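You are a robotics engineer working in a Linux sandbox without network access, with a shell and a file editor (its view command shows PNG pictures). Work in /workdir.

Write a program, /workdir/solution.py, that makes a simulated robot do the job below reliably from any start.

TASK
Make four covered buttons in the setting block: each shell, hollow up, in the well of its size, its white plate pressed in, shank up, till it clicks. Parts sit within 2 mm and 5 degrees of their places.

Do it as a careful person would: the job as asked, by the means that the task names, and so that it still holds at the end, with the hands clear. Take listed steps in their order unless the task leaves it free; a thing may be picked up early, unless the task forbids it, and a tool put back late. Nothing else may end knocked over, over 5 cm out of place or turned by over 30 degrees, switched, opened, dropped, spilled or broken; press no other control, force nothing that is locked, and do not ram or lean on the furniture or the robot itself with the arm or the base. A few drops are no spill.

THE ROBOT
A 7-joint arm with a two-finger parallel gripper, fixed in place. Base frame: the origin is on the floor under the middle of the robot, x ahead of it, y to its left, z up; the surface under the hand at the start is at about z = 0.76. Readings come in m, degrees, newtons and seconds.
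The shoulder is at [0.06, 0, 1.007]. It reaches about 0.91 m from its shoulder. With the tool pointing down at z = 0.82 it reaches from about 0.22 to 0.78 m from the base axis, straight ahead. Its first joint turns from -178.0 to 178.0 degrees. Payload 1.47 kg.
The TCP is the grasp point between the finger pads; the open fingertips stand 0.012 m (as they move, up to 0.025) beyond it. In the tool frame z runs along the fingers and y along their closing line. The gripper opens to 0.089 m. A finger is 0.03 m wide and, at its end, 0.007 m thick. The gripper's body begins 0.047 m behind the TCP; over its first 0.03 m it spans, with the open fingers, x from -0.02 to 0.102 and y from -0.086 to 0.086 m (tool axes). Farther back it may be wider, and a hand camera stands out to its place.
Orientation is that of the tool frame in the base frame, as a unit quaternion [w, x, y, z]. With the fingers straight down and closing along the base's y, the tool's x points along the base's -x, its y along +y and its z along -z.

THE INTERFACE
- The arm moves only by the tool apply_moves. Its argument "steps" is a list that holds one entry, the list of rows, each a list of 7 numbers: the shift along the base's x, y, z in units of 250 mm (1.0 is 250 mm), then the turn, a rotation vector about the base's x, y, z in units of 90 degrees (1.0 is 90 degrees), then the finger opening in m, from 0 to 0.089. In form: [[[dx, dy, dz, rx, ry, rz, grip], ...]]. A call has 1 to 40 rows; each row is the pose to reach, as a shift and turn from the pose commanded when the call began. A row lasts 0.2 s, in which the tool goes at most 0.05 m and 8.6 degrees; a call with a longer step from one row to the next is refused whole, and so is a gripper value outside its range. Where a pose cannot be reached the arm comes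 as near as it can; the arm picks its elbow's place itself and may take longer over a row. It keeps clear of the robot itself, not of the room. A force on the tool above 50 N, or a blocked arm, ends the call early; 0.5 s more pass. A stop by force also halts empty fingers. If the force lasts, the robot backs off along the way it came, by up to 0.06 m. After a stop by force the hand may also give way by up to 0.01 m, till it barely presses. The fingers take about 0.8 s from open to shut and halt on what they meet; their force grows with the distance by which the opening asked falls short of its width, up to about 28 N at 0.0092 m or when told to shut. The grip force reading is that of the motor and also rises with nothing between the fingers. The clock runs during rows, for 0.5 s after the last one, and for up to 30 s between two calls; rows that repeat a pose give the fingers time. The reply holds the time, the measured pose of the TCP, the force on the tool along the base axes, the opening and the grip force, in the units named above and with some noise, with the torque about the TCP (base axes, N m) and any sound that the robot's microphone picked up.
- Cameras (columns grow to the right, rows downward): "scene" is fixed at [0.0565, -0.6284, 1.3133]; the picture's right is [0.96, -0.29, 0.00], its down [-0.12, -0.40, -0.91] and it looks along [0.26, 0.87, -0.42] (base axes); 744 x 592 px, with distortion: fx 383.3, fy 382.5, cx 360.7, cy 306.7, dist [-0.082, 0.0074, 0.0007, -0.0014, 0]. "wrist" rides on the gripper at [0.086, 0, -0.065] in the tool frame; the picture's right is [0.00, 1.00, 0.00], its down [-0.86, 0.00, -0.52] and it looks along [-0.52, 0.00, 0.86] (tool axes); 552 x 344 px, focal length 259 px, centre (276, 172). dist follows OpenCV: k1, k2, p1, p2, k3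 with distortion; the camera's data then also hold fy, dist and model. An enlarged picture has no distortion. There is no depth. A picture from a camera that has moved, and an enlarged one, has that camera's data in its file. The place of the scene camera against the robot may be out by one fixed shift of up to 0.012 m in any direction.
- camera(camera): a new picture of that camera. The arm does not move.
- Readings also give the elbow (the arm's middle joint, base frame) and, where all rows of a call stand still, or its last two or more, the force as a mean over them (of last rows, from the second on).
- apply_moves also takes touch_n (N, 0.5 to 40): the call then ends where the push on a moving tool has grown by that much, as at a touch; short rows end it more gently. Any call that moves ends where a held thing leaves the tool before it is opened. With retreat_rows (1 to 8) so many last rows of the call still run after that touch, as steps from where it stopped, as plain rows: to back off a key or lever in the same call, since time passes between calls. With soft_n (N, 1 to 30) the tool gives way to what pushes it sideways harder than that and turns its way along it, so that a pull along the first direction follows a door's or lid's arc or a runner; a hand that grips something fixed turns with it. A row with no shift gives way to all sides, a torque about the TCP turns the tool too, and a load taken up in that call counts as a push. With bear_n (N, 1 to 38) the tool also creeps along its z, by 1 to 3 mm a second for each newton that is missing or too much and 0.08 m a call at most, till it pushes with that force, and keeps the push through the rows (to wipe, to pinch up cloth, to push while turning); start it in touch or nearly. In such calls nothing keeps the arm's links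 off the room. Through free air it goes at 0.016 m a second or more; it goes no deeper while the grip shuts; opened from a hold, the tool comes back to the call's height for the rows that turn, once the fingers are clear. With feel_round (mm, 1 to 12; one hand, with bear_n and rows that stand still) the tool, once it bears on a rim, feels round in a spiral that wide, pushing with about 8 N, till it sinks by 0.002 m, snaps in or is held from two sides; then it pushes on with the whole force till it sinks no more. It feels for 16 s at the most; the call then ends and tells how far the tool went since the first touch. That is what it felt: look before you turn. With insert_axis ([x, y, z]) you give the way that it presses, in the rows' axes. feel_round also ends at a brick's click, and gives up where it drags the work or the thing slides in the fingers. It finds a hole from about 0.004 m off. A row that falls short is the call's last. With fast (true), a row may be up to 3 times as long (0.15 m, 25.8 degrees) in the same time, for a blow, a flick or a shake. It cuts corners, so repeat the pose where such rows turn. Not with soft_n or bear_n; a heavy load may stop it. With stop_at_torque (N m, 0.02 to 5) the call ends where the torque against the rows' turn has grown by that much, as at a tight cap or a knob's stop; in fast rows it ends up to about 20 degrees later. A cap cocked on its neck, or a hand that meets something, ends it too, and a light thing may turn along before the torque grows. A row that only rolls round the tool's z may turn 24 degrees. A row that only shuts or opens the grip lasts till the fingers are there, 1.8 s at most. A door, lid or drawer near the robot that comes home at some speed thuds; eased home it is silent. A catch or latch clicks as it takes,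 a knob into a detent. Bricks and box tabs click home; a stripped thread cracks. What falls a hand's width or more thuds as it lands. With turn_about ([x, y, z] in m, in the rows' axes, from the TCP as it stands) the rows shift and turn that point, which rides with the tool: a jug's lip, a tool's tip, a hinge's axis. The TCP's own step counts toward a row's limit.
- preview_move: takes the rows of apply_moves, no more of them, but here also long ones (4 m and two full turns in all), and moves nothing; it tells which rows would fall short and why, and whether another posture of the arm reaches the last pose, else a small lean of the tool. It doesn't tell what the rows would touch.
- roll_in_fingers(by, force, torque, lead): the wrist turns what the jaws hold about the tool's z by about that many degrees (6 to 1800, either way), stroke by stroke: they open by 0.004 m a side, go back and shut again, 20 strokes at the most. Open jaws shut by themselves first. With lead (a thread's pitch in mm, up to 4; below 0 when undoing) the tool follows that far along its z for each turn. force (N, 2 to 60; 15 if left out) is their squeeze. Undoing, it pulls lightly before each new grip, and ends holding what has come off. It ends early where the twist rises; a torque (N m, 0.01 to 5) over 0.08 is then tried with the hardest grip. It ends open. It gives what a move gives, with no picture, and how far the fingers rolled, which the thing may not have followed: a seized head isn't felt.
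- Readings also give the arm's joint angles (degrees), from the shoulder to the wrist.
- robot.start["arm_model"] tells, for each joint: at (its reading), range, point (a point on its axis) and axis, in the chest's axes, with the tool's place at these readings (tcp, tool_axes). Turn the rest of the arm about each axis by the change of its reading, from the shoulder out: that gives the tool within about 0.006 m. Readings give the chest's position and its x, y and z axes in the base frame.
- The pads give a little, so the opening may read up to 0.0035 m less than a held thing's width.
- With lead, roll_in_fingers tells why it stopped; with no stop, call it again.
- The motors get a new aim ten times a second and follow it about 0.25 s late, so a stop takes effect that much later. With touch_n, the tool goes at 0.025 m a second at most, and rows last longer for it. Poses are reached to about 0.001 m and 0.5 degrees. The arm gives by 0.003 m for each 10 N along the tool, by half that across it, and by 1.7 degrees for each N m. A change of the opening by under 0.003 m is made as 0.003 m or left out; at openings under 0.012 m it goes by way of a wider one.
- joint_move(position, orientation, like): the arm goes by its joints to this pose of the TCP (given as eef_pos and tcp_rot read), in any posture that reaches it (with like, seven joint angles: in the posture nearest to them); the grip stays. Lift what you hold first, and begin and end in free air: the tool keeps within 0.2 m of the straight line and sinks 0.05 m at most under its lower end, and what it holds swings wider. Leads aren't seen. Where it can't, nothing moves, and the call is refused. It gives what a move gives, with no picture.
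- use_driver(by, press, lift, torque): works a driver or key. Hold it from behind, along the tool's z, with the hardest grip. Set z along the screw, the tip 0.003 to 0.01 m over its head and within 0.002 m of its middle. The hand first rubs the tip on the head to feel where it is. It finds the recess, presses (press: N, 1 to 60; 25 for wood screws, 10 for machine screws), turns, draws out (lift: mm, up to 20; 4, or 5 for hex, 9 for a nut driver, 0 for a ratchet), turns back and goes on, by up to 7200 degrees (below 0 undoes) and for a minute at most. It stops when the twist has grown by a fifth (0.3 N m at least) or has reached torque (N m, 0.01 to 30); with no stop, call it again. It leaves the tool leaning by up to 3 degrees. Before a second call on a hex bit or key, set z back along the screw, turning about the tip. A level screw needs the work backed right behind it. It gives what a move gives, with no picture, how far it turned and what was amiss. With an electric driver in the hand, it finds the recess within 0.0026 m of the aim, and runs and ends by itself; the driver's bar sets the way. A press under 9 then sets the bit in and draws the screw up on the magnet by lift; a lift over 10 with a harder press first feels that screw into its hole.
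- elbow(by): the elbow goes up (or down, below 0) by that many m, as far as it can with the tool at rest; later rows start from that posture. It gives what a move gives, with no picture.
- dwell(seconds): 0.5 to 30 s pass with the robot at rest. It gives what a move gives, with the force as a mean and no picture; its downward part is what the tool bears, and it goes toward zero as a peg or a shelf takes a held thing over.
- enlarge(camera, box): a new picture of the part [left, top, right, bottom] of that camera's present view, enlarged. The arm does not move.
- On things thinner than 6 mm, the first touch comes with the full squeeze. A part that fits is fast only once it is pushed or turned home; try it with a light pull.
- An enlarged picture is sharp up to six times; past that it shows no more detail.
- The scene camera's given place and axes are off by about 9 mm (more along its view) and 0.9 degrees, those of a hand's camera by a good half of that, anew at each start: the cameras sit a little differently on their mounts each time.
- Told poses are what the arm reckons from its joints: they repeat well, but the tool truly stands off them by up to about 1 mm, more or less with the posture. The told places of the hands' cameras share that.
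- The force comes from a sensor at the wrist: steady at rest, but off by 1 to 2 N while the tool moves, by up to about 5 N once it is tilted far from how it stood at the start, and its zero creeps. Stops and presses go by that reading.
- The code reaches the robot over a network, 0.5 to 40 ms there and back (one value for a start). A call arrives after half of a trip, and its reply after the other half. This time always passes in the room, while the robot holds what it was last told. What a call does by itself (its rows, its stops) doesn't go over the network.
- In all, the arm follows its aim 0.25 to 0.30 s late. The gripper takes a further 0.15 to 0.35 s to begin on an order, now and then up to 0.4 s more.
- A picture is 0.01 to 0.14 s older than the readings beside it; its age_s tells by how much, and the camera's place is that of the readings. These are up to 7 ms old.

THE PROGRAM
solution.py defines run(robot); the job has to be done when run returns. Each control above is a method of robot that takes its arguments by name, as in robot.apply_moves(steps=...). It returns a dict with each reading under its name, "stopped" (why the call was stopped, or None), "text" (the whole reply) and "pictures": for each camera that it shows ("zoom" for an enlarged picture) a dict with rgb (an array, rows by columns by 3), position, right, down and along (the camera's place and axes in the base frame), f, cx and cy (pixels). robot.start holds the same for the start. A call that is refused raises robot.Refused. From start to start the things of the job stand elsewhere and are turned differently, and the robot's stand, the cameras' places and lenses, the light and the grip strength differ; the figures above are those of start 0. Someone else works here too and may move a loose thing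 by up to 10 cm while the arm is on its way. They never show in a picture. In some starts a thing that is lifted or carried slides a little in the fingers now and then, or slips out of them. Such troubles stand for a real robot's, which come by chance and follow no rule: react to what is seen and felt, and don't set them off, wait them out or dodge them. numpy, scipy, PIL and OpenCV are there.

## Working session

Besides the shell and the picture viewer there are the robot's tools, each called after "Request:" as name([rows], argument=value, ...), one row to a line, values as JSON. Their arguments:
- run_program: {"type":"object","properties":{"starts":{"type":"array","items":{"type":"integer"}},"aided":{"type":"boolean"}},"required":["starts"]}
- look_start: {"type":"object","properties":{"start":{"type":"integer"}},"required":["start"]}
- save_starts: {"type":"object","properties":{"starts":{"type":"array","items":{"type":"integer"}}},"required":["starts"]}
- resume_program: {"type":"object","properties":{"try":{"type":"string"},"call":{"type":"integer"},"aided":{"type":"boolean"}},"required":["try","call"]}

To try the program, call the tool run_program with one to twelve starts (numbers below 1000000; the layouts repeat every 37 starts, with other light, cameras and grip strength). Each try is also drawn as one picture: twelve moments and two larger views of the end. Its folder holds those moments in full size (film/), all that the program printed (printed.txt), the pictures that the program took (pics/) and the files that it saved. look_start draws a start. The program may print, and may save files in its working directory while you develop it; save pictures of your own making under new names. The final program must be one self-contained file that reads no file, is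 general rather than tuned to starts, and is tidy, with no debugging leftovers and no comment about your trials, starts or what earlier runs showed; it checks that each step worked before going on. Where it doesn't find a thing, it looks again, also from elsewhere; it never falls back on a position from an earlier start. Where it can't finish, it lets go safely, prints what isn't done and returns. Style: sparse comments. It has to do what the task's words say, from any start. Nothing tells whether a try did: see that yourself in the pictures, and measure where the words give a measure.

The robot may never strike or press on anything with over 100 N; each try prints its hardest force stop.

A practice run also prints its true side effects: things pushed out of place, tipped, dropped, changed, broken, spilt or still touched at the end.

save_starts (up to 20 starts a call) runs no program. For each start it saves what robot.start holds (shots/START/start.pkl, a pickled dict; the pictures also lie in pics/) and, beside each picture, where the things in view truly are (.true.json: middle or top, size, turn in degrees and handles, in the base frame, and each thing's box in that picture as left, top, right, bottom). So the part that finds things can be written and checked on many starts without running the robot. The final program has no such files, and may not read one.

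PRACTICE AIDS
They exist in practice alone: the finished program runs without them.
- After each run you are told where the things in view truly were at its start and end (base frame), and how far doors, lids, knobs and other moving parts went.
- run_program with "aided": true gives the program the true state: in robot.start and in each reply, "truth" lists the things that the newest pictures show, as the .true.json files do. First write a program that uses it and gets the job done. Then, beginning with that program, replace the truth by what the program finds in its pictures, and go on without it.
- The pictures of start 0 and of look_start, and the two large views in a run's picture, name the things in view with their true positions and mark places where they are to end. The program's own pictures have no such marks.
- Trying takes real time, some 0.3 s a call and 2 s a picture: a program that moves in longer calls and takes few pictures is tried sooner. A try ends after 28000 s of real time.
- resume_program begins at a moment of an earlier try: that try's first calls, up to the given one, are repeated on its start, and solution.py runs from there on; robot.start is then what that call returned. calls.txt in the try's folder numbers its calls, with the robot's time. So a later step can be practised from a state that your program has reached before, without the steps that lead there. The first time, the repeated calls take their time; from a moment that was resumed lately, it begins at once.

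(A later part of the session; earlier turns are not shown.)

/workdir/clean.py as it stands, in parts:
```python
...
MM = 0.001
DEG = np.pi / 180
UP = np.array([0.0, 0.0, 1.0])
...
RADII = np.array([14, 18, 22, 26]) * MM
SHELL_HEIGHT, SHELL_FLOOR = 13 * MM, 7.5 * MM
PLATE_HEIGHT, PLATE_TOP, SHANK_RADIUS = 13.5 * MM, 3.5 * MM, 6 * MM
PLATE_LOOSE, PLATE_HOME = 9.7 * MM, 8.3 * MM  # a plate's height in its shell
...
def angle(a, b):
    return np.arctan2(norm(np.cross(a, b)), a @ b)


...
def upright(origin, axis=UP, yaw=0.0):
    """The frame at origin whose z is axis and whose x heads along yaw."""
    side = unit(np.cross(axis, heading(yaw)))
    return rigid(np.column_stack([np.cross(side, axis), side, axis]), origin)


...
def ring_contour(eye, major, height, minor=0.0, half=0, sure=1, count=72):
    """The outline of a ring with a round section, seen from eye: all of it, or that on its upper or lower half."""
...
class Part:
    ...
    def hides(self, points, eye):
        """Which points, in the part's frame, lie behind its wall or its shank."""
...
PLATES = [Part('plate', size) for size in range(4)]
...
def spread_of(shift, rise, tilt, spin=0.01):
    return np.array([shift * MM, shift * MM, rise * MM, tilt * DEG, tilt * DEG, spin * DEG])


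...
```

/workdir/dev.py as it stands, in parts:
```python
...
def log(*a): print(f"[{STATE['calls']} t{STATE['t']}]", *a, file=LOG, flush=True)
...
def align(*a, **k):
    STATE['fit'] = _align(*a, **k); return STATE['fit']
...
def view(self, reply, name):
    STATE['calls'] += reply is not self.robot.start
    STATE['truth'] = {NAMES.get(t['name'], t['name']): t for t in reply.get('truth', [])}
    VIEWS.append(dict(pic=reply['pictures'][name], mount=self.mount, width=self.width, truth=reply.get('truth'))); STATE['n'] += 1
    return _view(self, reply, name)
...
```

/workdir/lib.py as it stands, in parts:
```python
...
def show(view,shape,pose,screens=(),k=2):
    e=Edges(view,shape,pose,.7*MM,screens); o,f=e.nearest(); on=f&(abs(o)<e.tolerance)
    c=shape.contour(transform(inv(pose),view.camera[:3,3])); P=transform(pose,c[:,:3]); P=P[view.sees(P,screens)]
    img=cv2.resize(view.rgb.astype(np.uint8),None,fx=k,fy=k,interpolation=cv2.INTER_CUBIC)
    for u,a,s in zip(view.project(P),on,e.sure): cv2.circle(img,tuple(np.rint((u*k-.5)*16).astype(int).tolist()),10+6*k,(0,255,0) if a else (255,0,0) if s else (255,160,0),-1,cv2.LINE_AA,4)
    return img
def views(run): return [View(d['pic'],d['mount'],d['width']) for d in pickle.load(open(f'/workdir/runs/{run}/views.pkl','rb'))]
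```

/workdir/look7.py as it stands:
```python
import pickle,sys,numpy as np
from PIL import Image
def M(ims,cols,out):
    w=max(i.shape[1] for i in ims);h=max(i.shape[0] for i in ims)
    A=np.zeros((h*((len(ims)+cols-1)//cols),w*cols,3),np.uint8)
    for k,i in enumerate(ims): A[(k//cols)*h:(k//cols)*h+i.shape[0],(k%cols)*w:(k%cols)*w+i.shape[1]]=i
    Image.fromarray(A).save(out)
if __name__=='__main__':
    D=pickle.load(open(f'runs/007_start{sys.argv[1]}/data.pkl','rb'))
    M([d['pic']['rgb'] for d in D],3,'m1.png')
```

```bash
cd /workdir && cat dev.py digest.py lib.py; ls runs
```

```text
# ================================================================ development logging
import functools, pickle, traceback
np.set_printoptions(precision=2, suppress=True, linewidth=200)
LOG = open('log.txt', 'w'); STATE = dict(truth={}, n=0, calls=0, t=0); VIEWS = []
NAMES = {'red button shell': SHELLS[0], 'yellow button shell': SHELLS[1], 'green button shell': SHELLS[2], 'blue button shell': SHELLS[3],
         'tiny button plate': PLATES[0], 'small button plate': PLATES[1], 'medium button plate': PLATES[2], 'large button plate': PLATES[3]}
def log(*a): print(f"[{STATE['calls']} t{STATE['t']}]", *a, file=LOG, flush=True)
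def brief(x):
    if isinstance(x, Part): return x.kind[0].upper() + str(x.size)
    if isinstance(x, Fit): return f'Fit({x.place / MM} tilt {angle(x.axis, UP) / DEG:.1f} m {x.match:.2f} s {x.share:.2f})'
    if isinstance(x, np.ndarray) and x.shape == (4, 4): return f'{x[:3, 3] / MM}^{angle(x[:3, 2], UP) / DEG:.1f}'
    if isinstance(x, View): return f'view{STATE["n"] - 1}'
    if isinstance(x, tuple): return '(' + ', '.join(map(brief, x)) + ')'
    if isinstance(x, float): return f'{x:.4f}'
    return str(x)
def trace(cls, name, extra=None):
    f = getattr(cls, name)
    @functools.wraps(f)
    def g(self, *a, **k):
        r = f(self, *a, **k)
        log(name, *[brief(x) for x in a if isinstance(x, Part)], '->', brief(r), extra(self, a, r) if extra else '')
        return r
    setattr(cls, name, g)
def true_of(part):
    t = STATE['truth'].get(part)
    return f"TRUE {np.array(t['centre']) / MM} foot {t['foot_top_z'][0] / MM:.0f} tilt {t['tilt']}" if t else ''
trace(Job, 'find_block', lambda s, a, r: brief(s.block))
trace(Job, 'calibrate', lambda s, a, r: f'mount {s.arm.mount[:3, 3] / MM} block {brief(s.block)} {true_of("setting block")}')
trace(Job, 'check_block', lambda s, a, r: brief(s.block) + ' m %.2f' % STATE['fit'].match)
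trace(Job, 'gauge_fingers', lambda s, a, r: f'extra {s.arm.extra_reach / MM:.2f}')
trace(Job, 'survey', lambda s, a, r: ' '.join(f'{brief(p)}:{m:.2f}' for p, (_, m) in s.seen.items()))
trace(Job, 'measure', lambda s, a, r: f'view{STATE["n"] - 1} moved {transform(inv(a[1]), r.place) / MM} tilt {angle(a[1][:3, 2], r.axis) / DEG:.1f} {true_of(a[0])}')
trace(Job, 'plan_grip', lambda s, a, r: f'swing {(r[0] - azimuth(a[1][:3, 3])) / DEG:.0f} r {norm((a[1][:3, 3] - SHOULDER)[:2]):.3f}')
for _n in ('examine', 'pick', 'carry_over', 'insert', 'seated', 'put_back', 'place', 'press'):
    trace(Job, _n, lambda s, a, r: f"w {s.arm.width / MM:.1f} g {s.arm.reply['grasp_force']} j {np.round(s.arm.reply['joint angles']).astype(int).tolist()}")
trace(Job, 'touch')
trace(Arm, 'feel', lambda s, a, r: f'{s.pose[:3, 3] / MM} F {s.force}')
_align = align
def align(*a, **k):
    STATE['fit'] = _align(*a, **k); return STATE['fit']
_solve = solve_mount
def solve_mount(v, f):
    r = _solve(v, f); log('solve_mount', len(v), 'misfit %.2f' % (r[2] * 1e3), ['%.2f' % x.match for x in f]); return r
_note, _view, _push = Arm._note, Arm._view, Job.push_home
def note(self, reply):
    STATE['calls'] += 1; STATE['t'] = reply['time']
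    st = reply['stopped']
    if st and 'as much as was asked' not in st or reply.get('heard'): log('  !!', str(st)[:150], reply.get('heard'))
    r = _note(self, reply)
    if STATE.get('push'): log('   push', self.pose[:3, 3] / MM, self.force, reply['torque'])
    return r
def view(self, reply, name):
    STATE['calls'] += reply is not self.robot.start
    STATE['truth'] = {NAMES.get(t['name'], t['name']): t for t in reply.get('truth', [])}
    VIEWS.append(dict(pic=reply['pictures'][name], mount=self.mount, width=self.width, truth=reply.get('truth'))); STATE['n'] += 1
    return _view(self, reply, name)
def push(self):
    STATE['push'] = True; _push(self); STATE['push'] = False
Arm._note, Arm._view, Job.push_home = note, view, push
_run = run
def run(robot):
    _jm = robot.joint_move
    def jm(**k):
        try: return _jm(**k)
        except robot.Refused as e: log('  !! refused', k['position'], str(e)[:200]); raise
    try: robot.joint_move = jm
    except Exception: pass
    try: _run(robot)
    except Exception: traceback.print_exc(file=LOG); LOG.flush(); raise
    finally: pickle.dump(VIEWS, open('views.pkl', 'wb'))
import sys,re,glob,os
def digest(d):
    L=open(d+'/log.txt').read().split('\n'); out=[]; push=None; npush=0
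    prev=''
    for l in L:
        b=l.split('] ',1)[-1]; tag=l.split(' ')[0]
        if 'solve_mount' in l: out.append(b[:30]+' min '+min(re.findall(r"'(.*?)'",b)))
        elif 'gauge' in l: out.append(b[-12:])
        elif 'push' in l: push=b; npush+=1
        elif b.startswith('press'):
            if push: out.append(f"{b[6:8]}:{npush}x"+re.findall(r'\[.*?\]',push)[1].replace('  ',' '))
            push=None; npush=0
        elif '!!' in l and 'snap' not in l: out.append('\n   '+l[:170])
        elif re.search(r'(pick|carry_over|insert|seated|check_block).*-> False|examine.*None|put_back|touch -> None|Error|Trace',l): out.append('\n   '+l[:100])
        elif b.startswith('check_block') and float(b.split(' m ')[1])<.8: out.append('\n   '+l[:100])
        elif b.startswith('measure'):
            m=float(re.search(r' m ([\d.]+)',b).group(1)); mv=[float(x) for x in re.search(r'moved \[(.*?)\]',b).group(1).split()]; t=float(re.search(r'\] tilt ([\d.]+) (TRUE|$)',b+'').group(1)) if re.search(r'\] tilt ([\d.]+) (TRUE|$)',b) else 0
            if m<.75 or max(abs(mv[0]),abs(mv[1]))>1.3 or abs(mv[2])>2.3 or t>4: out.append('\n   '+l[:200])
        elif b.startswith('find_block') and any('mount' in o for o in out): out.append('\n   '+l[:80])
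    print(os.path.basename(d),L[-2].split(']')[0]+']',' '.join(out))
for p in sys.argv[1:]:
    for d in sorted(glob.glob('runs/'+p+'*')): digest(d)
import pickle,time,sys
from PIL import Image
from look7 import M
for _f in ('geo.py','cam.py','shapes.py'): exec(open('/workdir/'+_f).read())
np.set_printoptions(precision=2,suppress=True,linewidth=170)
NAMES={'red button shell':SHELLS[0],'yellow button shell':SHELLS[1],'green button shell':SHELLS[2],'blue button shell':SHELLS[3],
 'tiny button plate':PLATES[0],'small button plate':PLATES[1],'medium button plate':PLATES[2],'large button plate':PLATES[3]}
STARTS=(0,2,4,5,10,12,13,14,15,17,20,25)
def load(s): return pickle.load(open(f'/workdir/runs/007_start{s}/data.pkl','rb'))
def draw(view,shape,pose,img=None,col=(255,0,255),k=1,hidden=None):
    if img is None: img=cv2.resize(view.rgb.astype(np.uint8),None,fx=k,fy=k,interpolation=cv2.INTER_CUBIC)
    p=shape.contour(transform(inv(pose),view.camera[:3,3]))[:,:3]; P=transform(pose,p)
    ok=view.sees(P,hidden or ())
    for u in view.project(P)[ok]: cv2.circle(img,tuple(np.rint((u*k-.5)*16).astype(int).tolist()),12,col,-1,cv2.LINE_AA,4)
    return img
def show(view,shape,pose,screens=(),k=2):
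    e=Edges(view,shape,pose,.7*MM,screens); o,f=e.nearest(); on=f&(abs(o)<e.tolerance)
    c=shape.contour(transform(inv(pose),view.camera[:3,3])); P=transform(pose,c[:,:3]); P=P[view.sees(P,screens)]
    img=cv2.resize(view.rgb.astype(np.uint8),None,fx=k,fy=k,interpolation=cv2.INTER_CUBIC)
    for u,a,s in zip(view.project(P),on,e.sure): cv2.circle(img,tuple(np.rint((u*k-.5)*16).astype(int).tolist()),10+6*k,(0,255,0) if a else (255,0,0) if s else (255,160,0),-1,cv2.LINE_AA,4)
    return img
def views(run): return [View(d['pic'],d['mount'],d['width']) for d in pickle.load(open(f'/workdir/runs/{run}/views.pkl','rb'))]
003_start0
004_start7
005_start7
006_start7
007_start0
007_start10
007_start12
007_start13
007_start14
007_start15
007_start17
007_start2
007_start20
007_start25
007_start4
007_start5
008_start7
009_start7
010_start0
010_start10
010_start13
010_start14
010_start20
010_start5
```

```bash
cd /workdir && python3 digest.py 010; cat look7.py; grep -n -B3 -A3 "measure P" runs/010_start0/log.txt | grep -v push | head -60
```

```text
010_start0 [341 t446.5] solve_mount 6 misfit 0.37 ['0. min 0.92  extra -0.40 
   [75 t99.4] measure P3 -> Fit([703.28  57.7  760.59] tilt 2.3 m 0.65 s 1.00) view18 moved [0.25 0.15 0.05] tilt 1.4 TRUE [703.  59. 767.] foot 760 tilt 0 P3:10x[ 0.2 0.2 -0.2] 
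   [155 t203.1] measure P2 -> Fit([758.6   -3.96 760.56] tilt 2.9 m 0.64 s 1.00) view33 moved [-0.03  0.32  0.06] tilt 1.0 TRUE [759.  -3. 767.] foot 760 tilt 0 P2:8x[ 0.2 -0.3 -0.1] P1:6x[-0.2 -0.2 -0.2] P0:7x[-0.1 -0.1 -0.4]
010_start10 [365 t482.4] solve_mount 6 misfit 0.54 ['0. min 0.92  extra -0.22 P3:7x[-0.3 0.1 0.4] 
   [170 t224.1] measure S2 -> Fit([556.74 484.05 773.66] tilt 0.2 m 0.00 s 0.00) view36 moved [0. 0. 0.] tilt 0.0 TRUE [555. 484. 780.] foot 773 tilt 0 P2:8x[-0.5 -0.1 0.1] 
   [212 t280.8] measure S1 -> Fit([242.57 657.18 760.44] tilt 0.8 m 0.04 s 1.00) view43 moved [-0.5  -0.19  0.04] tilt 0.5 TRUE [316. 591. 766.] foot 760 tilt 0 
   [212 t280.8] pick S1 -> False w 47.5 g 0.1 j [74, 52, 2, 62, -1, 66, 1] P1:7x[-0.7 -0.1 0.2] P0:8x[-0.6 0.  0.1]
010_start13 [374 t494.6] solve_mount 6 misfit 0.73 ['0. min 0.91 e extra 0.55 P3:9x[ 0.6 -0.1 0.7] 
   [163 t214.0] measure P2 -> Fit([770.33  45.46 759.35] tilt 0.3 m 0.00 s 0.94) view35 moved [0. 0. 0.] tilt 0.0 TRUE [777. -31. 767.] foot 760 tilt 0 
   [163 t214.0] pick P2 -> False w 24.1 g 0.0 j [4, 48, 0, 71, 0, 50, 0] 
   [181 t233.0] measure P2 -> Fit([778.41 -37.52 759.43] tilt 1.8 m 0.70 s 0.93) view39 moved [-0.24  0.44  0.02] tilt 1.2 TRUE [778. -37. 767.] foot 760 tilt 0 P2:8x[ 0.2 -0.1 0.3] P1:10x[ 0. -0.2 -0.1] 
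   [347 t456.2] measure S0 -> Fit([730.76 481.89 773.84] tilt 4.3 m 0.39 s 0.20) view71 moved [ 3.84  2.02 -0.1 ] tilt 4.5 TRUE [727. 480. 781.] foot 775 tilt 0 P0:7x[-0.1 0.1 -0.4]
010_start14 [371 t494.9] solve_mount 6 misfit 0.23 ['0. min 0.92 e extra 0.46 
   [57 t80.0] measure S3 -> Fit([375.33 414.54 760.2 ] tilt 0.1 m 0.02 s 1.00) view15 moved [ 0.26  0.21 -0.04] tilt 0.3 TRUE [418. 452. 766.] foot 760 tilt 0 
   [57 t80.0] pick S3 -> False w 64.0 g 0.0 j [52, 20, 1, 115, -1, 45, 0] 
   [102 t131.9] measure P3 -> Fit([716.54  29.75 759.77] tilt 2.1 m 0.67 s 1.00) view25 moved [0.02 0.06 0.22] tilt 2.2 TRUE [718.  30. 767.] foot 760 tilt 0 P3:8x[0.1 0.1 0.1] 
   [187 t242.6] measure P2 -> Fit([622.55 164.39 759.81] tilt 2.0 m 0.65 s 1.00) view42 moved [-0.23 -0.11  0.1 ] tilt 1.5 TRUE [624. 165. 767.] foot 760 tilt 0 P2:8x[-0.2 -0.2 0. ] P1:9x[-0.5 0.9 0.9] 
   [345 t457.7] measure S0 -> Fit([706.9  462.78 775.69] tilt 0.5 m 0.41 s 0.18) view74 moved [ 1.23  1.85 -0.13] tilt 0.4 TRUE [707. 461. 783.] foot 776 tilt 1 P0:8x[-0.9 1.1 1. ]
010_start20 [354 t454.8] solve_mount 6 misfit 0.64 ['0. min 0.91  extra -2.16 P3:6x[ 0.2 -0.3 -0.3] 
   [160 t204.0] measure P2 -> Fit([614.16  14.45 759.42] tilt 0.3 m 0.01 s 1.00) view34 moved [-0.21  0.18  0.02] tilt 0.1 TRUE [563.  33. 767.] foot 760 tilt 0 
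   [160 t204.0] pick P2 -> False w 24.1 g 0.1 j [2, 25, 0, 108, 0, 48, 0] P2:6x[ 0.3 -0.4 -0.4] P1:6x[-0.5 -0.3 -0.8] 
   [330 t423.2] measure S0 -> Fit([487.89 346.71 775.18] tilt 6.7 m 0.98 s 0.63) view70 moved [ 0.39 -0.24  1.29] tilt 5.5 TRUE [489. 347. 783.] foot 774 tilt 8 P0:5x[ 0.1 -0.2 -0.7]
010_start5 [346 t450.1] solve_mount 6 misfit 0.48 ['0. min 0.92  extra -0.32 P3:7x[-0.1 -0.3 0.1] P2:7x[ 0.2 -0.4 0.2] P1:7x[ 0. -0.5 0.2] P0:7x[ 0. -0.4 -0.4]
import pickle,sys,numpy as np
from PIL import Image
def M(ims,cols,out):
    w=max(i.shape[1] for i in ims);h=max(i.shape[0] for i in ims)
    A=np.zeros((h*((len(ims)+cols-1)//cols),w*cols,3),np.uint8)
    for k,i in enumerate(ims): A[(k//cols)*h:(k//cols)*h+i.shape[0],(k%cols)*w:(k%cols)*w+i.shape[1]]=i
    Image.fromarray(A).save(out)
if __name__=='__main__':
    D=pickle.load(open(f'runs/007_start{sys.argv[1]}/data.pkl','rb'))
    M([d['pic']['rgb'] for d in D],3,'m1.png')
27-[62 t86.4] seated S3 -> True w 88.8 g 0.1 j [26, 52, 1, 59, -1, 69, 0]
28-[62 t86.4] place S3 -> None w 88.8 g 0.1 j [26, 52, 1, 59, -1, 69, 0]
29-[68 t92.0] survey -> None S0:0.55 P0:0.68 P1:0.29 S1:0.30 S2:0.18 P2:0.74 P3:0.65
30:[69 t92.0] measure P3 -> Fit([703.03  57.55 760.55] tilt 2.2 m 1.00 s 1.00) view17 moved [-0.09 -0.19 -1.22] tilt 1.5 TRUE [703.  59. 767.] foot 760 tilt 0
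31-[69 t92.0] examine P3 -> [703.03  57.55 760.55]^2.2 w 88.8 g 0.1 j [6, 23, 0, 113, -1, 21, 1]
32-[69 t92.0] plan_grip P3 -> (0.0893, [ 5.   -0.   30.24]^180.0, 0.0240) swing 0 r 0.646
33:[75 t99.4] measure P3 -> Fit([703.28  57.7  760.59] tilt 2.3 m 0.65 s 1.00) view18 moved [0.25 0.15 0.05] tilt 1.4 TRUE [703.  59. 767.] foot 760 tilt 0
34-[78 t105.8] feel -> False [698.28  57.03 790.44] F [ 0.2 -0.3 -0.1]
35-[80 t108.9] pick P3 -> True w 12.0 g 18.3 j [5, 40, 0, 80, 0, 59, 0]
36-[82 t111.6] check_block -> True [599.55 325.64 782.2 ]^0.7 m 0.95
37-[82 t111.6] carry_over P3 -> True w 12.0 g 18.2 j [22, 50, 6, 64, -5, 65, 3]
38-[83 t111.6] measure S3 -> Fit([679.6  297.35 776.2 ] tilt 0.8 m 1.00 s 0.17) view20 moved [-0.23 -0.07  0.04] tilt 0.1 TRUE [680. 299. 782.] foot 775 tilt 1
39:[84 t111.6] measure P3 -> Fit([678.41 297.46 809.68] tilt 0.7 m 0.85 s 0.64) view21 moved [-0.5   0.12 -0.16] tilt 0.2 TRUE [679. 299. 816.] foot 809 tilt 1
40-[88 t117.8] feel -> False [675.51 295.13 815.84] F [0.2 0.  1.8]
41-[90 t120.8] insert P3 -> True w 20.0 g 0.1 j [22, 49, 6, 63, -5, 67, 2]
42:[92 t122.3] measure P3 -> Fit([679.05 297.73 785.84] tilt 0.6 m 1.00 s 0.61) view22 moved [-0.43  0.4  -0.01] tilt 0.2 TRUE [679. 299. 792.] foot 785 tilt 1
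43-[92 t122.3] seated P3 -> True w 88.4 g 0.1 j [22, 49, 6, 63, -5, 67, 2]
44-[92 t122.3] place P3 -> None w 88.4 g 0.1 j [22, 49, 6, 63, -5, 67, 2]
45-[98 t127.8] check_block -> True [599.83 326.03 782.02]^0.7 m 0.92
--
59-[112 t153.7] press P3 -> None w 0.0 g 20.8 j [25, 51, 1, 59, -1, 70, 0]
60:[114 t155.4] measure P3 -> Fit([679.15 297.93 784.95] tilt 1.1 m 1.00 s 0.60) view24 moved [-0.6   0.25 -0.76] tilt 0.4 TRUE [679. 299. 791.] foot 784 tilt 1
61-[114 t155.4] seated P3 -> True w 88.4 g 0.1 j [25, 51, 1, 59, -1, 70, 0]
62-[120 t161.5] survey -> None S0:0.55 P0:0.68 P1:0.29 S1:0.65 P2:0.74 S2:0.52
63-[121 t161.5] measure S2 -> Fit([375.56 340.84 761.05] tilt 0.4 m 1.00 s 1.00) view26 moved [-0.29  0.12 -0.56] tilt 0.5 TRUE [376. 342. 766.] foot 760 tilt 0
--
75-[142 t190.2] seated S2 -> True w 88.8 g 0.1 j [33, 40, -4, 79, 2, 60, -1]
76-[142 t190.2] place S2 -> None w 88.8 g 0.1 j [33, 40, -4, 79, 2, 60, -1]
77-[148 t195.4] survey -> None S0:0.55 P0:0.68 P1:0.63 S1:0.65 P2:0.57
78:[149 t195.4] measure P2 -> Fit([758.62  -4.28 760.51] tilt 2.5 m 1.00 s 1.00) view32 moved [-0.06 -0.26 -1.36] tilt 2.1 TRUE [759.  -3. 767.] foot 760 tilt 0
79-[149 t195.4] examine P2 -> [758.62  -4.28 760.51]^2.5 w 88.8 g 0.1 j [0, 30, 0, 103, 0, 22, 0]
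80-[149 t195.4] plan_grip P2 -> (-0.0061, [ 5.   -0.   30.24]^180.0, 0.0240) swing 0 r 0.699
81:[155 t203.1] measure P2 -> Fit([758.6   -3.96 760.56] tilt 2.9 m 0.64 s 1.00) view33 moved [-0.03  0.32  0.06] tilt 1.0 TRUE [759.  -3. 767.] foot 760 tilt 0
82-[159 t210.6] feel -> False [753.18  -4.   790.65] F [ 0.1 -0.1 -0.3]
83-[161 t214.1] pick P2 -> True w 11.6 g 16.3 j [0, 55, 0, 56, 0, 70, 0]
84-[163 t217.8] check_block -> True [599.36 326.26 782.22]^0.7 m 0.99
85-[163 t217.8] carry_over P2 -> True w 11.6 g 16.4 j [24, 39, 9, 83, -8, 58, 4]
86-[164 t217.8] measure S2 -> Fit([614.02 322.81 775.46] tilt 0.8 m 1.00 s 0.23) view35 moved [-0.17 -0.06  0.06] tilt 0.1 TRUE [615. 324. 782.] foot 775 tilt 1
87:[165 t217.8] measure P2 -> Fit([613.46 322.25 809.63] tilt 0.7 m 0.90 s 0.67) view36 moved [-1.07 -0.02 -0.1 ] tilt 0.3 TRUE [614. 323. 816.] foot 809 tilt 1
88-[167 t222.0] feel -> False [609.94 321.1  815.45] F [ 0.  -0.5  1. ]
89-[169 t225.0] insert P2 -> True w 20.0 g 0.1 j [24, 38, 9, 82, -7, 60, 4]
90:[171 t226.7] measure P2 -> Fit([614.45 323.11 784.88] tilt 0.5 m 1.00 s 0.58) view37 moved [ 0.54  0.31 -0.23] tilt 0.2 TRUE [615. 324. 791.] foot 784 tilt 1
91-[171 t226.7] seated P2 -> True w 88.8 g 0.0 j [24, 38, 9, 82, -7, 60, 4]
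92-[171 t226.7] place P2 -> None w 88.8 g 0.0 j [24, 38, 9, 82, -7, 60, 4]
93-[177 t232.2] check_block -> True [599.56 326.17 782.16]^0.7 m 0.96
--
105-[188 t253.6] press P2 -> None w 0.0 g 21.8 j [30, 40, 1, 79, 0, 61, 0]
106:[190 t255.4] measure P2 -> Fit([613.52 323.42 784.07] tilt 1.0 m 1.00 s 0.57) view39 moved [-0.59  0.71 -0.96] tilt 0.3 TRUE [614. 324. 790.] foot 783 tilt 1
107-[190 t255.4] seated P2 -> True w 88.4 g 0.0 j [30, 40, 1, 79, 0, 61, 0]
108-[196 t260.9] survey -> None S0:0.55 P0:0.68 P1:0.63 S1:0.69
109-[197 t260.9] measure S1 -> Fit([338.69 434.52 761.03] tilt 0.8 m 1.00 s 1.00) view41 moved [ 0.01  0.2  -0.18] tilt 0.3 TRUE [339. 436. 766.] foot 760 tilt 0
--
121-[218 t289.9] seated S1 -> True w 88.8 g 0.0 j [40, 32, -6, 93, 4, 55, -2]
122-[218 t289.9] place S1 -> None w 88.8 g 0.0 j [40, 32, -6, 93, 4, 55, -2]
123-[224 t295.0] survey -> None S0:0.55 P0:0.68 P1:0.73
124:[225 t295.0] measure P1 -> Fit([817.87 164.83 760.98] tilt 0.6 m 1.00 s 1.00) view47 moved [-0.15  0.   -1.15] tilt 0.7 TRUE [818. 166. 767.] foot 760 tilt 0
125-[225 t295.0] examine P1 -> [817.87 164.83 760.98]^0.6 w 88.8 g 0.0 j [12, 45, 0, 78, 0, 32, 0]
126-[225 t295.0] plan_grip P1 -> (0.2142, [-8.87 -0.   31.48]^162.0, 0.0240) swing 0 r 0.776
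127:[231 t302.0] measure P1 -> Fit([817.87 164.8  760.87] tilt 0.7 m 0.97 s 1.00) view48 moved [-0.   -0.03 -0.11] tilt 0.2 TRUE [818. 166. 767.] foot 760 tilt 0
128-[235 t309.4] feel -> False [817.18 164.28 793.66] F [-0.1 -0.1  0.1]
```

```bash
cd /workdir && cat > t14.py <<'E'
from lib import *
V=views('010_start0')
ims=[]
for i,p,pl in((18,PLATES[3],[703.28,57.7,760.59]),(33,PLATES[2],[758.6,-3.96,760.56])):
    f=align(V[i],p,upright(np.array(pl)*MM),spread_of(1,.5,2)); print(f.match,f.share)
    ims.append(show(V[i],p,f.pose,k=2)); ims.append(cv2.resize(V[i].rgb.astype(np.uint8),None,fx=2,fy=2))
M([cv2.resize(i,None,fx=.8,fy=.8) for i in ims],2,'m1.png')
E
python3 t14.py
```

```text
0.6805555555555556 1.0
1.0 1.0
```

View /workdir/m1.png

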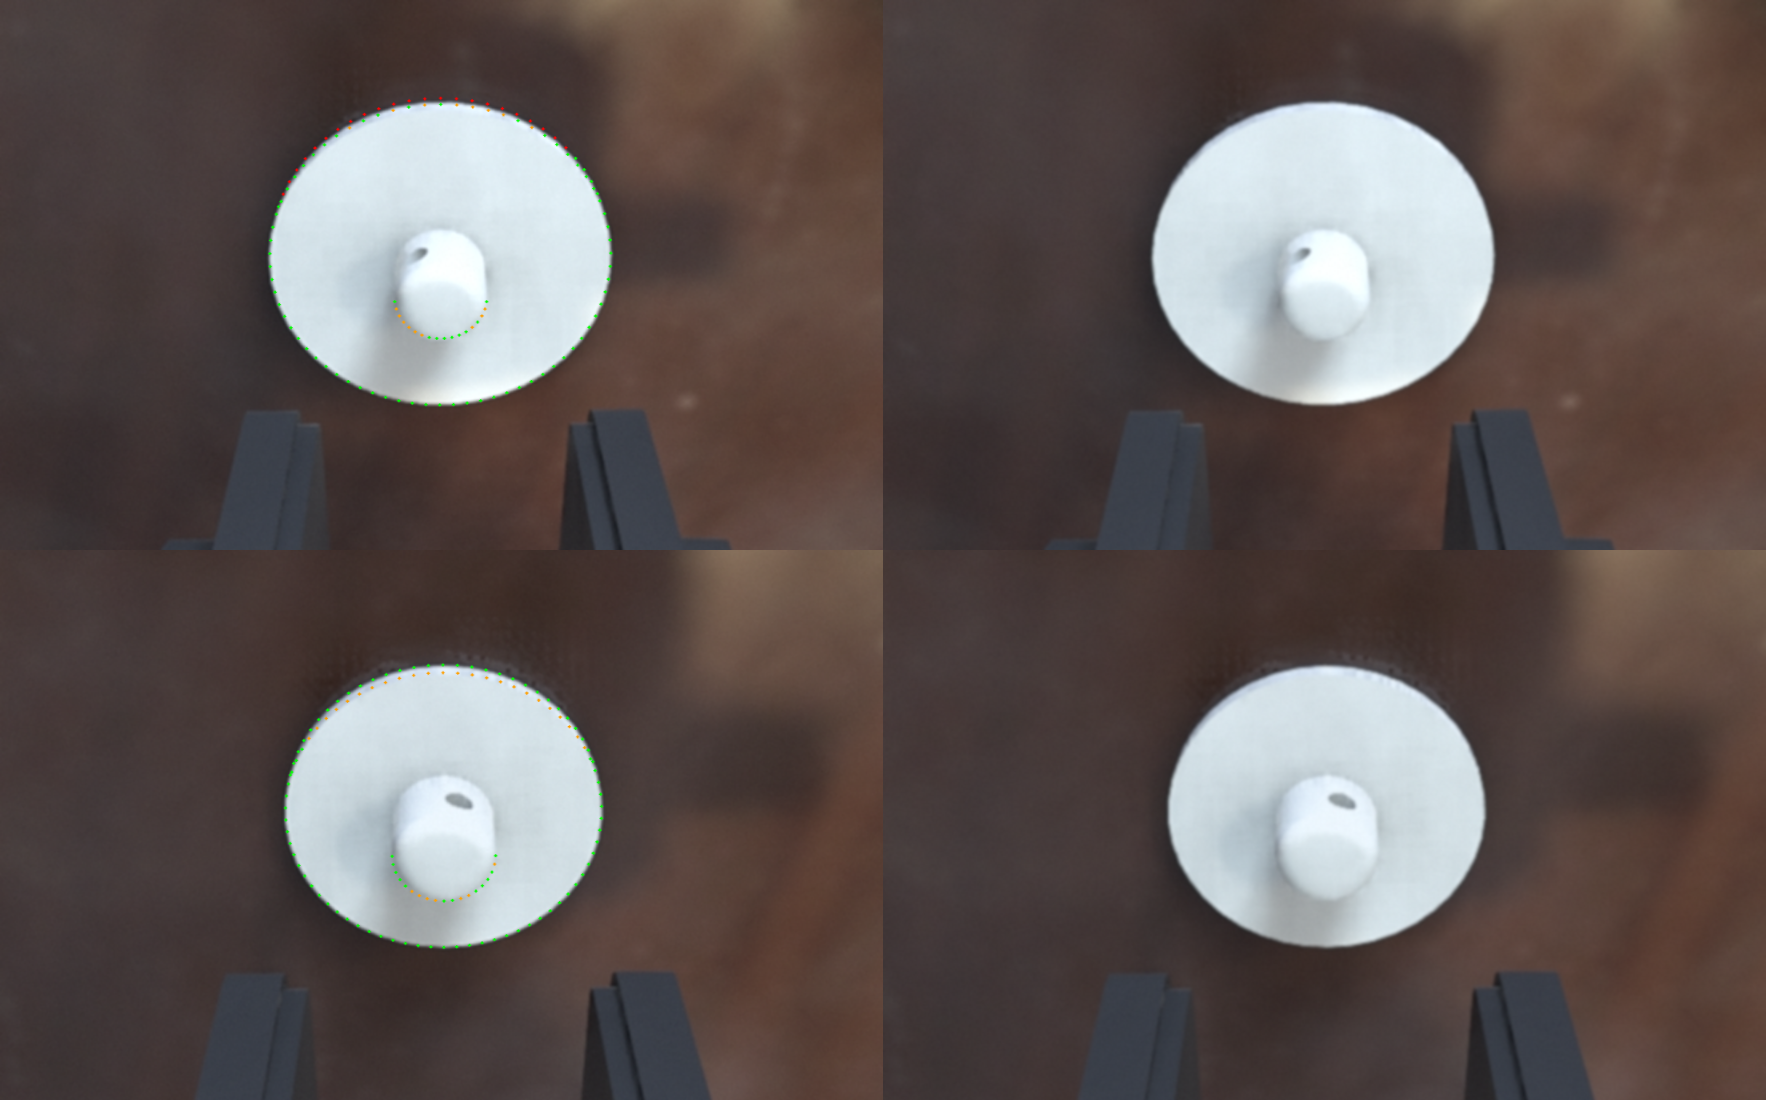

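```bash
cd /workdir && cat > t15.py <<'E'
from lib import *
import re,glob
def contourB(self, eye):
    if self.kind == 'shell':
        outer, rim, fillet = self.radius + 0.16 * MM, 1.5 * MM, 5.3 * MM
        rings = [(outer - rim, SHELL_HEIGHT - rim, rim, 1), (outer - fillet, fillet, fillet, -1), (0.6 * self.radius, SHELL_FLOOR)]
    else:
        outer, fillet = self.radius + 0.24 * MM, 1.5 * MM
        rings = [(outer, PLATE_TOP, 0, 1), (outer, PLATE_TOP - 2.3 * MM, 0, -1), (SHANK_RADIUS - fillet, PLATE_HEIGHT - fillet, fillet, 1, 0, 36)]
    contour = np.vstack([ring_contour(eye, *ring) for ring in rings])
    return contour[~self.hides(contour[:, :3], eye)]
A=Part.contour
rows={}
rng=np.random.default_rng(1)
for d in sorted(glob.glob('runs/010*')):
    V=views(d[5:]); L=open(d+'/log.txt').read().split('\n')
    for k,l in enumerate(L):
        m=re.search(r'measure P(\d) -> Fit\(\[(.*?)\].* m ([\d.]+) s ([\d.]+)\) view(\d+).*TRUE \[(.*?)\] foot (\d+) tilt (\d+)',l)
        if not m or float(m[3])<.3: continue
        p=PLATES[int(m[1])]; pl=np.array(m[2].split(),float)*MM; v=V[int(m[5])]; tr=np.array(m[6].split(),float); nxt=L[k+1].split('] ')[1].split()[0]
        kind='held' if pl[2]>.8 else 'seat' if pl[2]>.775 else 'far' if nxt=='examine' else 'near'
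        scr=[]
        if kind=='seat':
            w=RADII[p.size]; scr=[(upright(pl),[[-w,-w,-PLATE_LOOSE],[w,w,1.7*MM+.7*MM]])]
        for rep in range(2):
            g=upright(pl+rng.normal(size=3)*[.6,.6,.4]*np.array(MM))
            out=[]
            for C in (A,contourB):
                Part.contour=C
                f=align(v,p,g,spread_of(1,1,3),scr)
                out+= [*(f.place/MM-tr+[0,0,6.7]),angle(f.axis,UP)/DEG-int(m[8]),f.match]
            rows.setdefault(kind,[]).append(out)
for k,r in rows.items():
    r=np.array(r); print(k,len(r)); print('  mean',r.mean(0)); print('  sd  ',r.std(0)); print('  min ',r.min(0)); print('  max ',r.max(0))
E
python3 t15.py; sed -n '/view69/,$p' runs/010_start20/log.txt | head -5; grep -n "S0" runs/010_start20/log.txt | tail -22 | cut -c1-210
```

```text
far 52
  mean [-0.1  -0.41 -0.59  0.52  1.   -0.14 -0.42 -0.7   0.55  1.  ]
  sd   [0.8  0.67 0.57 0.58 0.01 0.81 0.67 0.6  0.84 0.01]
  min  [-1.51 -1.44 -1.65  0.04  0.94 -1.52 -1.45 -1.88  0.05  0.96]
  max  [1.58 1.08 0.42 2.43 1.   1.55 1.07 0.42 4.93 1.  ]
near 48
  mean [-0.34 -0.44 -0.57  0.86  0.92 -0.43 -0.45 -0.63  0.27  0.98]
  sd   [0.9  0.55 0.61 0.99 0.12 0.91 0.55 0.63 0.12 0.02]
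  min  [-2.09 -1.28 -1.83  0.04  0.65 -2.12 -1.3  -1.88  0.03  0.94]
  max  [1.56 0.52 0.67 3.62 1.   1.54 0.5  0.68 0.55 1.  ]
held 48
  mean [-0.7  -0.56 -0.58  0.09  0.96 -0.71 -0.58 -0.6  -0.1   0.96]
  sd   [0.96 0.58 0.69 0.64 0.04 0.95 0.58 0.68 0.66 0.04]
  min  [-2.34 -1.6  -1.9  -1.5   0.83 -2.45 -1.63 -1.82 -1.35  0.85]
  max  [0.85 0.68 0.69 1.93 1.   0.83 0.65 0.74 1.84 1.  ]
seat 96
  mean [-0.27 -0.42 -0.37 -0.11  0.97 -0.15 -0.33 -0.16 -0.17  0.98]
  sd   [0.84 0.61 0.68 0.45 0.17 0.84 0.65 0.71 0.61 0.08]
  min  [-1.91 -1.67 -1.62 -2.    0.   -2.28 -2.06 -1.62 -1.08  0.43]
  max  [1.5  1.05 1.2  0.89 1.   1.72 1.18 1.58 1.86 1.  ]
14:[48 t66.5] survey -> None S0:0.55 S2:0.35 P0:0.38 S1:0.54 S3:0.69
29:[75 t98.2] survey -> None S0:0.55 S2:0.48 P0:0.38 S1:0.60 P3:0.72 P2:0.33
30:[79 t102.7] survey -> None S0:0.55 S2:0.48 P0:0.38 S1:0.60 P2:0.61 P3:0.83 P1:0.76
59:[126 t163.2] survey -> None S0:0.55 P0:0.38 S1:0.60 P2:0.61 P1:0.76 S2:0.52
74:[153 t197.1] survey -> None S0:0.55 P0:0.78 S1:0.60 P1:0.76 P2:0.80
80:[166 t210.3] survey -> None S0:0.55 P0:0.79 S1:0.60 P1:0.76 P2:0.77
81:[171 t215.9] survey -> None S0:0.55 P0:0.79 S1:0.60 P1:0.77 P2:0.82
110:[217 t276.2] survey -> None S0:0.55 P0:0.79 P1:0.77 S1:0.65
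125:[245 t313.1] survey -> None S0:0.55 P0:0.79 P1:0.79
154:[289 t370.5] survey -> None P0:0.79 S0:0.73
155:[290 t370.5] measure S0 -> Fit([277.24 534.88 759.94] tilt 1.0 m 1.00 s 1.00) view61 moved [-0.18 -0.22 -0.61] tilt 0.9 TRUE [278. 536. 766.] foot 760 tilt 0
156:[290 t370.5] examine S0 -> [277.24 534.88 759.94]^1.0 w 88.8 g 0.1 j [66, 13, 2, 125, -1, 21, 0]
157:[290 t370.5] plan_grip S0 -> (1.1850, [ 0.   -0.   29.18]^180.0, 0.0400) swing 0 r 0.577
158:[296 t377.3] measure S0 -> Fit([277.29 534.83 759.85] tilt 0.5 m 1.00 s 1.00) view62 moved [ 0.05 -0.05 -0.09] tilt 0.5 TRUE [278. 536. 766.] foot 760 tilt 0
160:[300 t385.6] pick S0 -> True w 27.7 g 10.6 j [65, 29, 3, 99, -2, 52, 1]
162:[302 t388.7] carry_over S0 -> True w 27.7 g 10.9 j [47, 23, -9, 109, 5, 47, -4]
163:[303 t388.7] measure S0 -> Fit([487.69 345.56 808.77] tilt 1.6 m 0.96 s 0.87) view64 moved [-0.34  0.46 -0.01] tilt 0.1 TRUE [489. 346. 815.] foot 808 tilt 2
165:[308 t396.8] insert S0 -> True w 36.1 g 0.1 j [47, 23, -9, 108, 5, 48, -3]
166:[310 t398.4] measure S0 -> Fit([487.51 346.22 774.47] tilt 4.5 m 0.91 s 0.76) view65 moved [-0.3  -0.58  0.37] tilt 3.3 TRUE [489. 347. 783.] foot 774 tilt 8
167:[310 t398.4] seated S0 -> True w 88.8 g 0.0 j [47, 23, -9, 108, 5, 48, -3]
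168:[310 t398.4] place S0 -> None w 88.8 g 0.0 j [47, 23, -9, 108, 5, 48, -3]
178:[330 t423.2] measure S0 -> Fit([487.89 346.71 775.18] tilt 6.7 m 0.98 s 0.63) view70 moved [ 0.39 -0.24  1.29] tilt 5.5 TRUE [489. 347. 783.] foot 774 tilt 8
```

```bash
cd /workdir && sed -n 160,192p runs/010_start20/log.txt | cut -c1-200; cat > t16.py <<'E'
from lib import *
V=views('010_start20')
M([V[i].rgb.astype(np.uint8) for i in (63,64,65,70,71,72)],3,'m1.png')
E
python3 t16.py
```

```text
[300 t385.6] pick S0 -> True w 27.7 g 10.6 j [65, 29, 3, 99, -2, 52, 1]
[302 t388.7] check_block -> True [403.79 402.94 780.7 ]^1.5 m 0.94
[302 t388.7] carry_over S0 -> True w 27.7 g 10.9 j [47, 23, -9, 109, 5, 47, -4]
[303 t388.7] measure S0 -> Fit([487.69 345.56 808.77] tilt 1.6 m 0.96 s 0.87) view64 moved [-0.34  0.46 -0.01] tilt 0.1 TRUE [489. 346. 815.] foot 808 tilt 2
[306 t394.1] feel -> True [488.57 346.09 806.86] F [-0.4 -0.1 -0.1]
[308 t396.8] insert S0 -> True w 36.1 g 0.1 j [47, 23, -9, 108, 5, 48, -3]
[310 t398.4] measure S0 -> Fit([487.51 346.22 774.47] tilt 4.5 m 0.91 s 0.76) view65 moved [-0.3  -0.58  0.37] tilt 3.3 TRUE [489. 347. 783.] foot 774 tilt 8
[310 t398.4] seated S0 -> True w 88.8 g 0.0 j [47, 23, -9, 108, 5, 48, -3]
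[310 t398.4] place S0 -> None w 88.8 g 0.0 j [47, 23, -9, 108, 5, 48, -3]
[316 t403.6] survey -> None P0:0.82
[317 t403.6] measure P0 -> Fit([693.22  63.36 759.45] tilt 0.2 m 1.00 s 1.00) view67 moved [-0.11 -0.06 -0.96] tilt 0.8 TRUE [694.  64. 767.] foot 760 tilt 0
[317 t403.6] examine P0 -> [693.22  63.36 759.45]^0.2 w 88.8 g 0.0 j [6, 22, 0, 114, 0, 22, 0]
[317 t403.6] plan_grip P0 -> (0.0997, [ 5.   -0.   28.48]^180.0, 0.0240) swing 0 r 0.636
[323 t410.8] measure P0 -> Fit([692.51  63.43 759.37] tilt 0.1 m 1.00 s 1.00) view68 moved [-0.71  0.07 -0.08] tilt 0.3 TRUE [694.  64. 767.] foot 760 tilt 0
[325 t416.1] feel -> False [687.76  62.93 788.02] F [ 0.  -0.4 -0.3]
[327 t419.7] pick P0 -> True w 12.0 g 16.0 j [6, 39, 0, 83, 0, 58, 0]
[329 t423.2] check_block -> True [403.53 403.15 780.49]^1.5 m 1.00
[329 t423.2] carry_over P0 -> True w 12.0 g 16.3 j [27, 23, 13, 110, -7, 46, 4]
[330 t423.2] measure S0 -> Fit([487.89 346.71 775.18] tilt 6.7 m 0.98 s 0.63) view70 moved [ 0.39 -0.24  1.29] tilt 5.5 TRUE [489. 347. 783.] foot 774 tilt 8
[331 t423.2] measure P0 -> Fit([486.29 346.24 807.81] tilt 1.5 m 1.00 s 0.26) view71 moved [ 0.5  -0.09 -0.78] tilt 0.1 TRUE [488. 347. 816.] foot 809 tilt 2
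[333 t427.1] feel -> False [482.68 342.99 812.34] F [-0.4 -0.3 -0.7]
[335 t429.8] insert P0 -> True w 19.6 g 0.0 j [26, 21, 14, 110, -6, 48, 4]
[337 t431.6] measure P0 -> Fit([487.82 346.09 783.4 ] tilt 1.6 m 1.00 s 0.43) view72 moved [ 0.07 -0.47 -0.18] tilt 0.2 TRUE [489. 347. 791.] foot 784 tilt 2
[337 t431.6] seated P0 -> True w 88.8 g 0.1 j [26, 21, 14, 110, -6, 48, 4]
[337 t431.6] place P0 -> None w 88.8 g 0.1 j [26, 21, 14, 110, -6, 48, 4]
[343 t437.2] check_block -> True [403.15 403.1  780.45]^1.4 m 1.00
[346 t442.8] feel -> True [488.16 345.99 819.34] F [-0.1 -0.6  0.3]
[346 t442.8] touch -> 0.0004 
[347 t444.2]    push [488.06 345.99 819.04] [-0.01 -0.72  2.65] [0.12, 0.03, 0.0]
[348 t445.9]    push [488.16 346.39 818.74] [-1.03 -1.12  6.5 ] [0.04, 0.02, 0.0]
[349 t447.6]    push [488.26 346.49 818.44] [-2.63 -1.74 10.19] [0.02, 0.07, 0.0]
[350 t449.4]   !! None snap
[350 t449.4]    push [487.86 346.29 817.74] [-3.03 -2.41 13.55] [0.05, 0.11, 0.0]
```

View /workdir/m1.png

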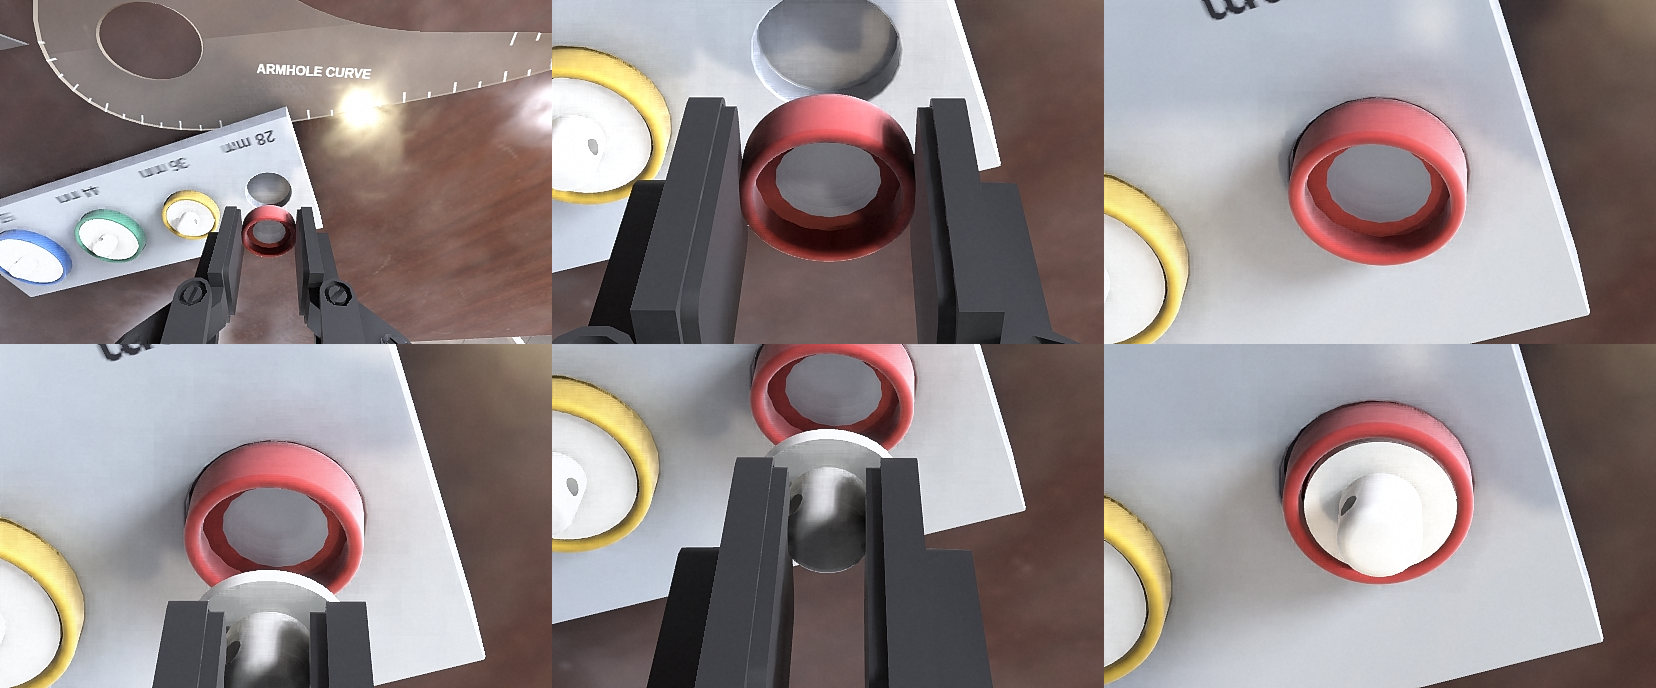

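```bash
cd /workdir && cat > t17.py <<'E'
import re,glob,numpy as np,sys
for d in sorted(glob.glob('runs/'+sys.argv[1]+'*')):
    L=open(d+'/log.txt').read().split('\n'); out=[]
    for k,l in enumerate(L):
        if ' plan_grip ' in l: plan=l
        if ' insert ' in l:
            name=l.split()[3]
            f=re.search(r'feel -> (\w+) \[(.*?)\] F \[(.*?)\]',L[k-1]); 
            if not f: continue
            h=re.search(r'\[([^\[]*?)\]\^([\d.]+)',plan); hz=np.array(h[1].split(),float); lean=np.radians(180-float(h[2]))
            drop=hz[2]*np.cos(lean)-hz[0]*np.sin(lean)
            m=re.search(r'Fit\(\[(.*?)\].*moved \[(.*?)\].*tilt (\d+)$',L[k+1])
            seat=float(m[1].split()[2])-float(m[2].split()[2])
            out.append(f"{name} {f[1][0]} {float(f[2].split()[2])-drop-seat:+.1f} l{np.degrees(lean):.0f} t{m[3]}")
    print(d[5:],' | '.join(out))
E
python3 t17.py 010
```

```text
010_start0 S3 T +3.5 l0 t1 | P3 F -0.2 l0 t1 | S2 T +3.5 l0 t1 | P2 F +0.1 l0 t1 | S1 T +3.6 l0 t1 | P1 F +0.5 l18 t1 | S0 T +3.6 l0 t1 | P0 F +0.4 l0 t1
010_start10 S3 T +2.7 l14 t0 | P3 F +0.7 l14 t0 | S2 T +3.3 l26 t0 | P2 T -0.6 l26 t0 | S1 T +3.7 l0 t0 | P1 F -0.2 l0 t0 | S0 T +3.3 l26 t0 | P0 F -0.4 l0 t0
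010_start13 S3 T +1.2 l0 t4 | P3 F -0.4 l0 t0 | S2 T +3.6 l10 t0 | P2 F -0.2 l10 t0 | S1 T +2.9 l18 t0 | P1 F +0.0 l18 t0 | S0 T +2.7 l30 t0 | P0 F -0.7 l30 t0
010_start14 S3 T +1.9 l0 t1 | P3 F -0.4 l0 t1 | S2 T +2.1 l0 t1 | P2 F +0.2 l0 t1 | S1 T +4.7 l10 t1 | P1 F -0.7 l10 t1 | S0 T +3.0 l22 t1 | P0 F -0.2 l22 t1
010_start20 S3 T +3.0 l0 t2 | P3 F -0.7 l0 t2 | S2 T +3.9 l22 t2 | P2 F -1.0 l0 t2 | S1 T +2.7 l18 t1 | P1 F -0.0 l0 t2 | S0 T +3.6 l0 t8 | P0 F +0.3 l0 t2
010_start5 S3 T +3.9 l0 t0 | P3 F -0.5 l0 t0 | S2 T +2.5 l14 t0 | P2 F +0.8 l0 t0 | S1 T +3.7 l0 t5 | P1 F -0.3 l0 t0 | S0 T +2.9 l10 t8 | P0 F -0.7 l18 t0
```

```bash
cd /workdir && sed -n 298,312p runs/010_start20/calls.txt | cut -c1-200; sed -n 158,160p runs/010_start20/log.txt | cut -c1-200; cat > solution.py <<'E'
import numpy as np
def run(robot):
    def shot(tag):
        r=robot.enlarge(camera='wrist',box=[200,170,352,265])
        print(tag,[(t['centre'],t['foot_top_z'],t['tilt']) for t in r['truth'] if t['name']=='red button shell'])
    r=robot.start; print(r['eef_pos'],r['width'],r['force'],r['text'][:300])
    shot('at stop')
    for k in range(5):
        r=robot.apply_moves(steps=[[[0,0,-.001/.25,0,0,0,.024]]*3]); print(r['eef_pos'],r.get('mean force'),r['torque'],r['width']); shot(k)
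    r=robot.apply_moves(steps=[[[0,0,0,0,0,0,.036]]*3]); print(r['eef_pos'],r.get('mean force'),r['torque'],r['width']); shot('open')
    r=robot.apply_moves(steps=[[[0,0,k*.01/.25,0,0,0,.036] for k in (1,2,3)]]); print(r['eef_pos'],r['force']); shot('up')
E
```

```text
298 382.7 s apply_moves
299 383.8 s apply_moves
300 385.6 s apply_moves
301 388.7 s apply_moves
302 388.7 s camera
303 388.7 s enlarge
304 390.5 s apply_moves
305 391.4 s apply_moves
306 394.1 s apply_moves
307 395.3 s apply_moves
308 396.8 s apply_moves
309 398.4 s apply_moves
310 398.4 s enlarge
311 399.1 s apply_moves
312 400.1 s apply_moves
[296 t377.3] measure S0 -> Fit([277.29 534.83 759.85] tilt 0.5 m 1.00 s 1.00) view62 moved [ 0.05 -0.05 -0.09] tilt 0.5 TRUE [278. 536. 766.] foot 760 tilt 0
[298 t382.7] feel -> False [277.52 535.27 788.86] F [ 0.4 -0.5 -0.1]
[300 t385.6] pick S0 -> True w 27.7 g 10.6 j [65, 29, 3, 99, -2, 52, 1]
```

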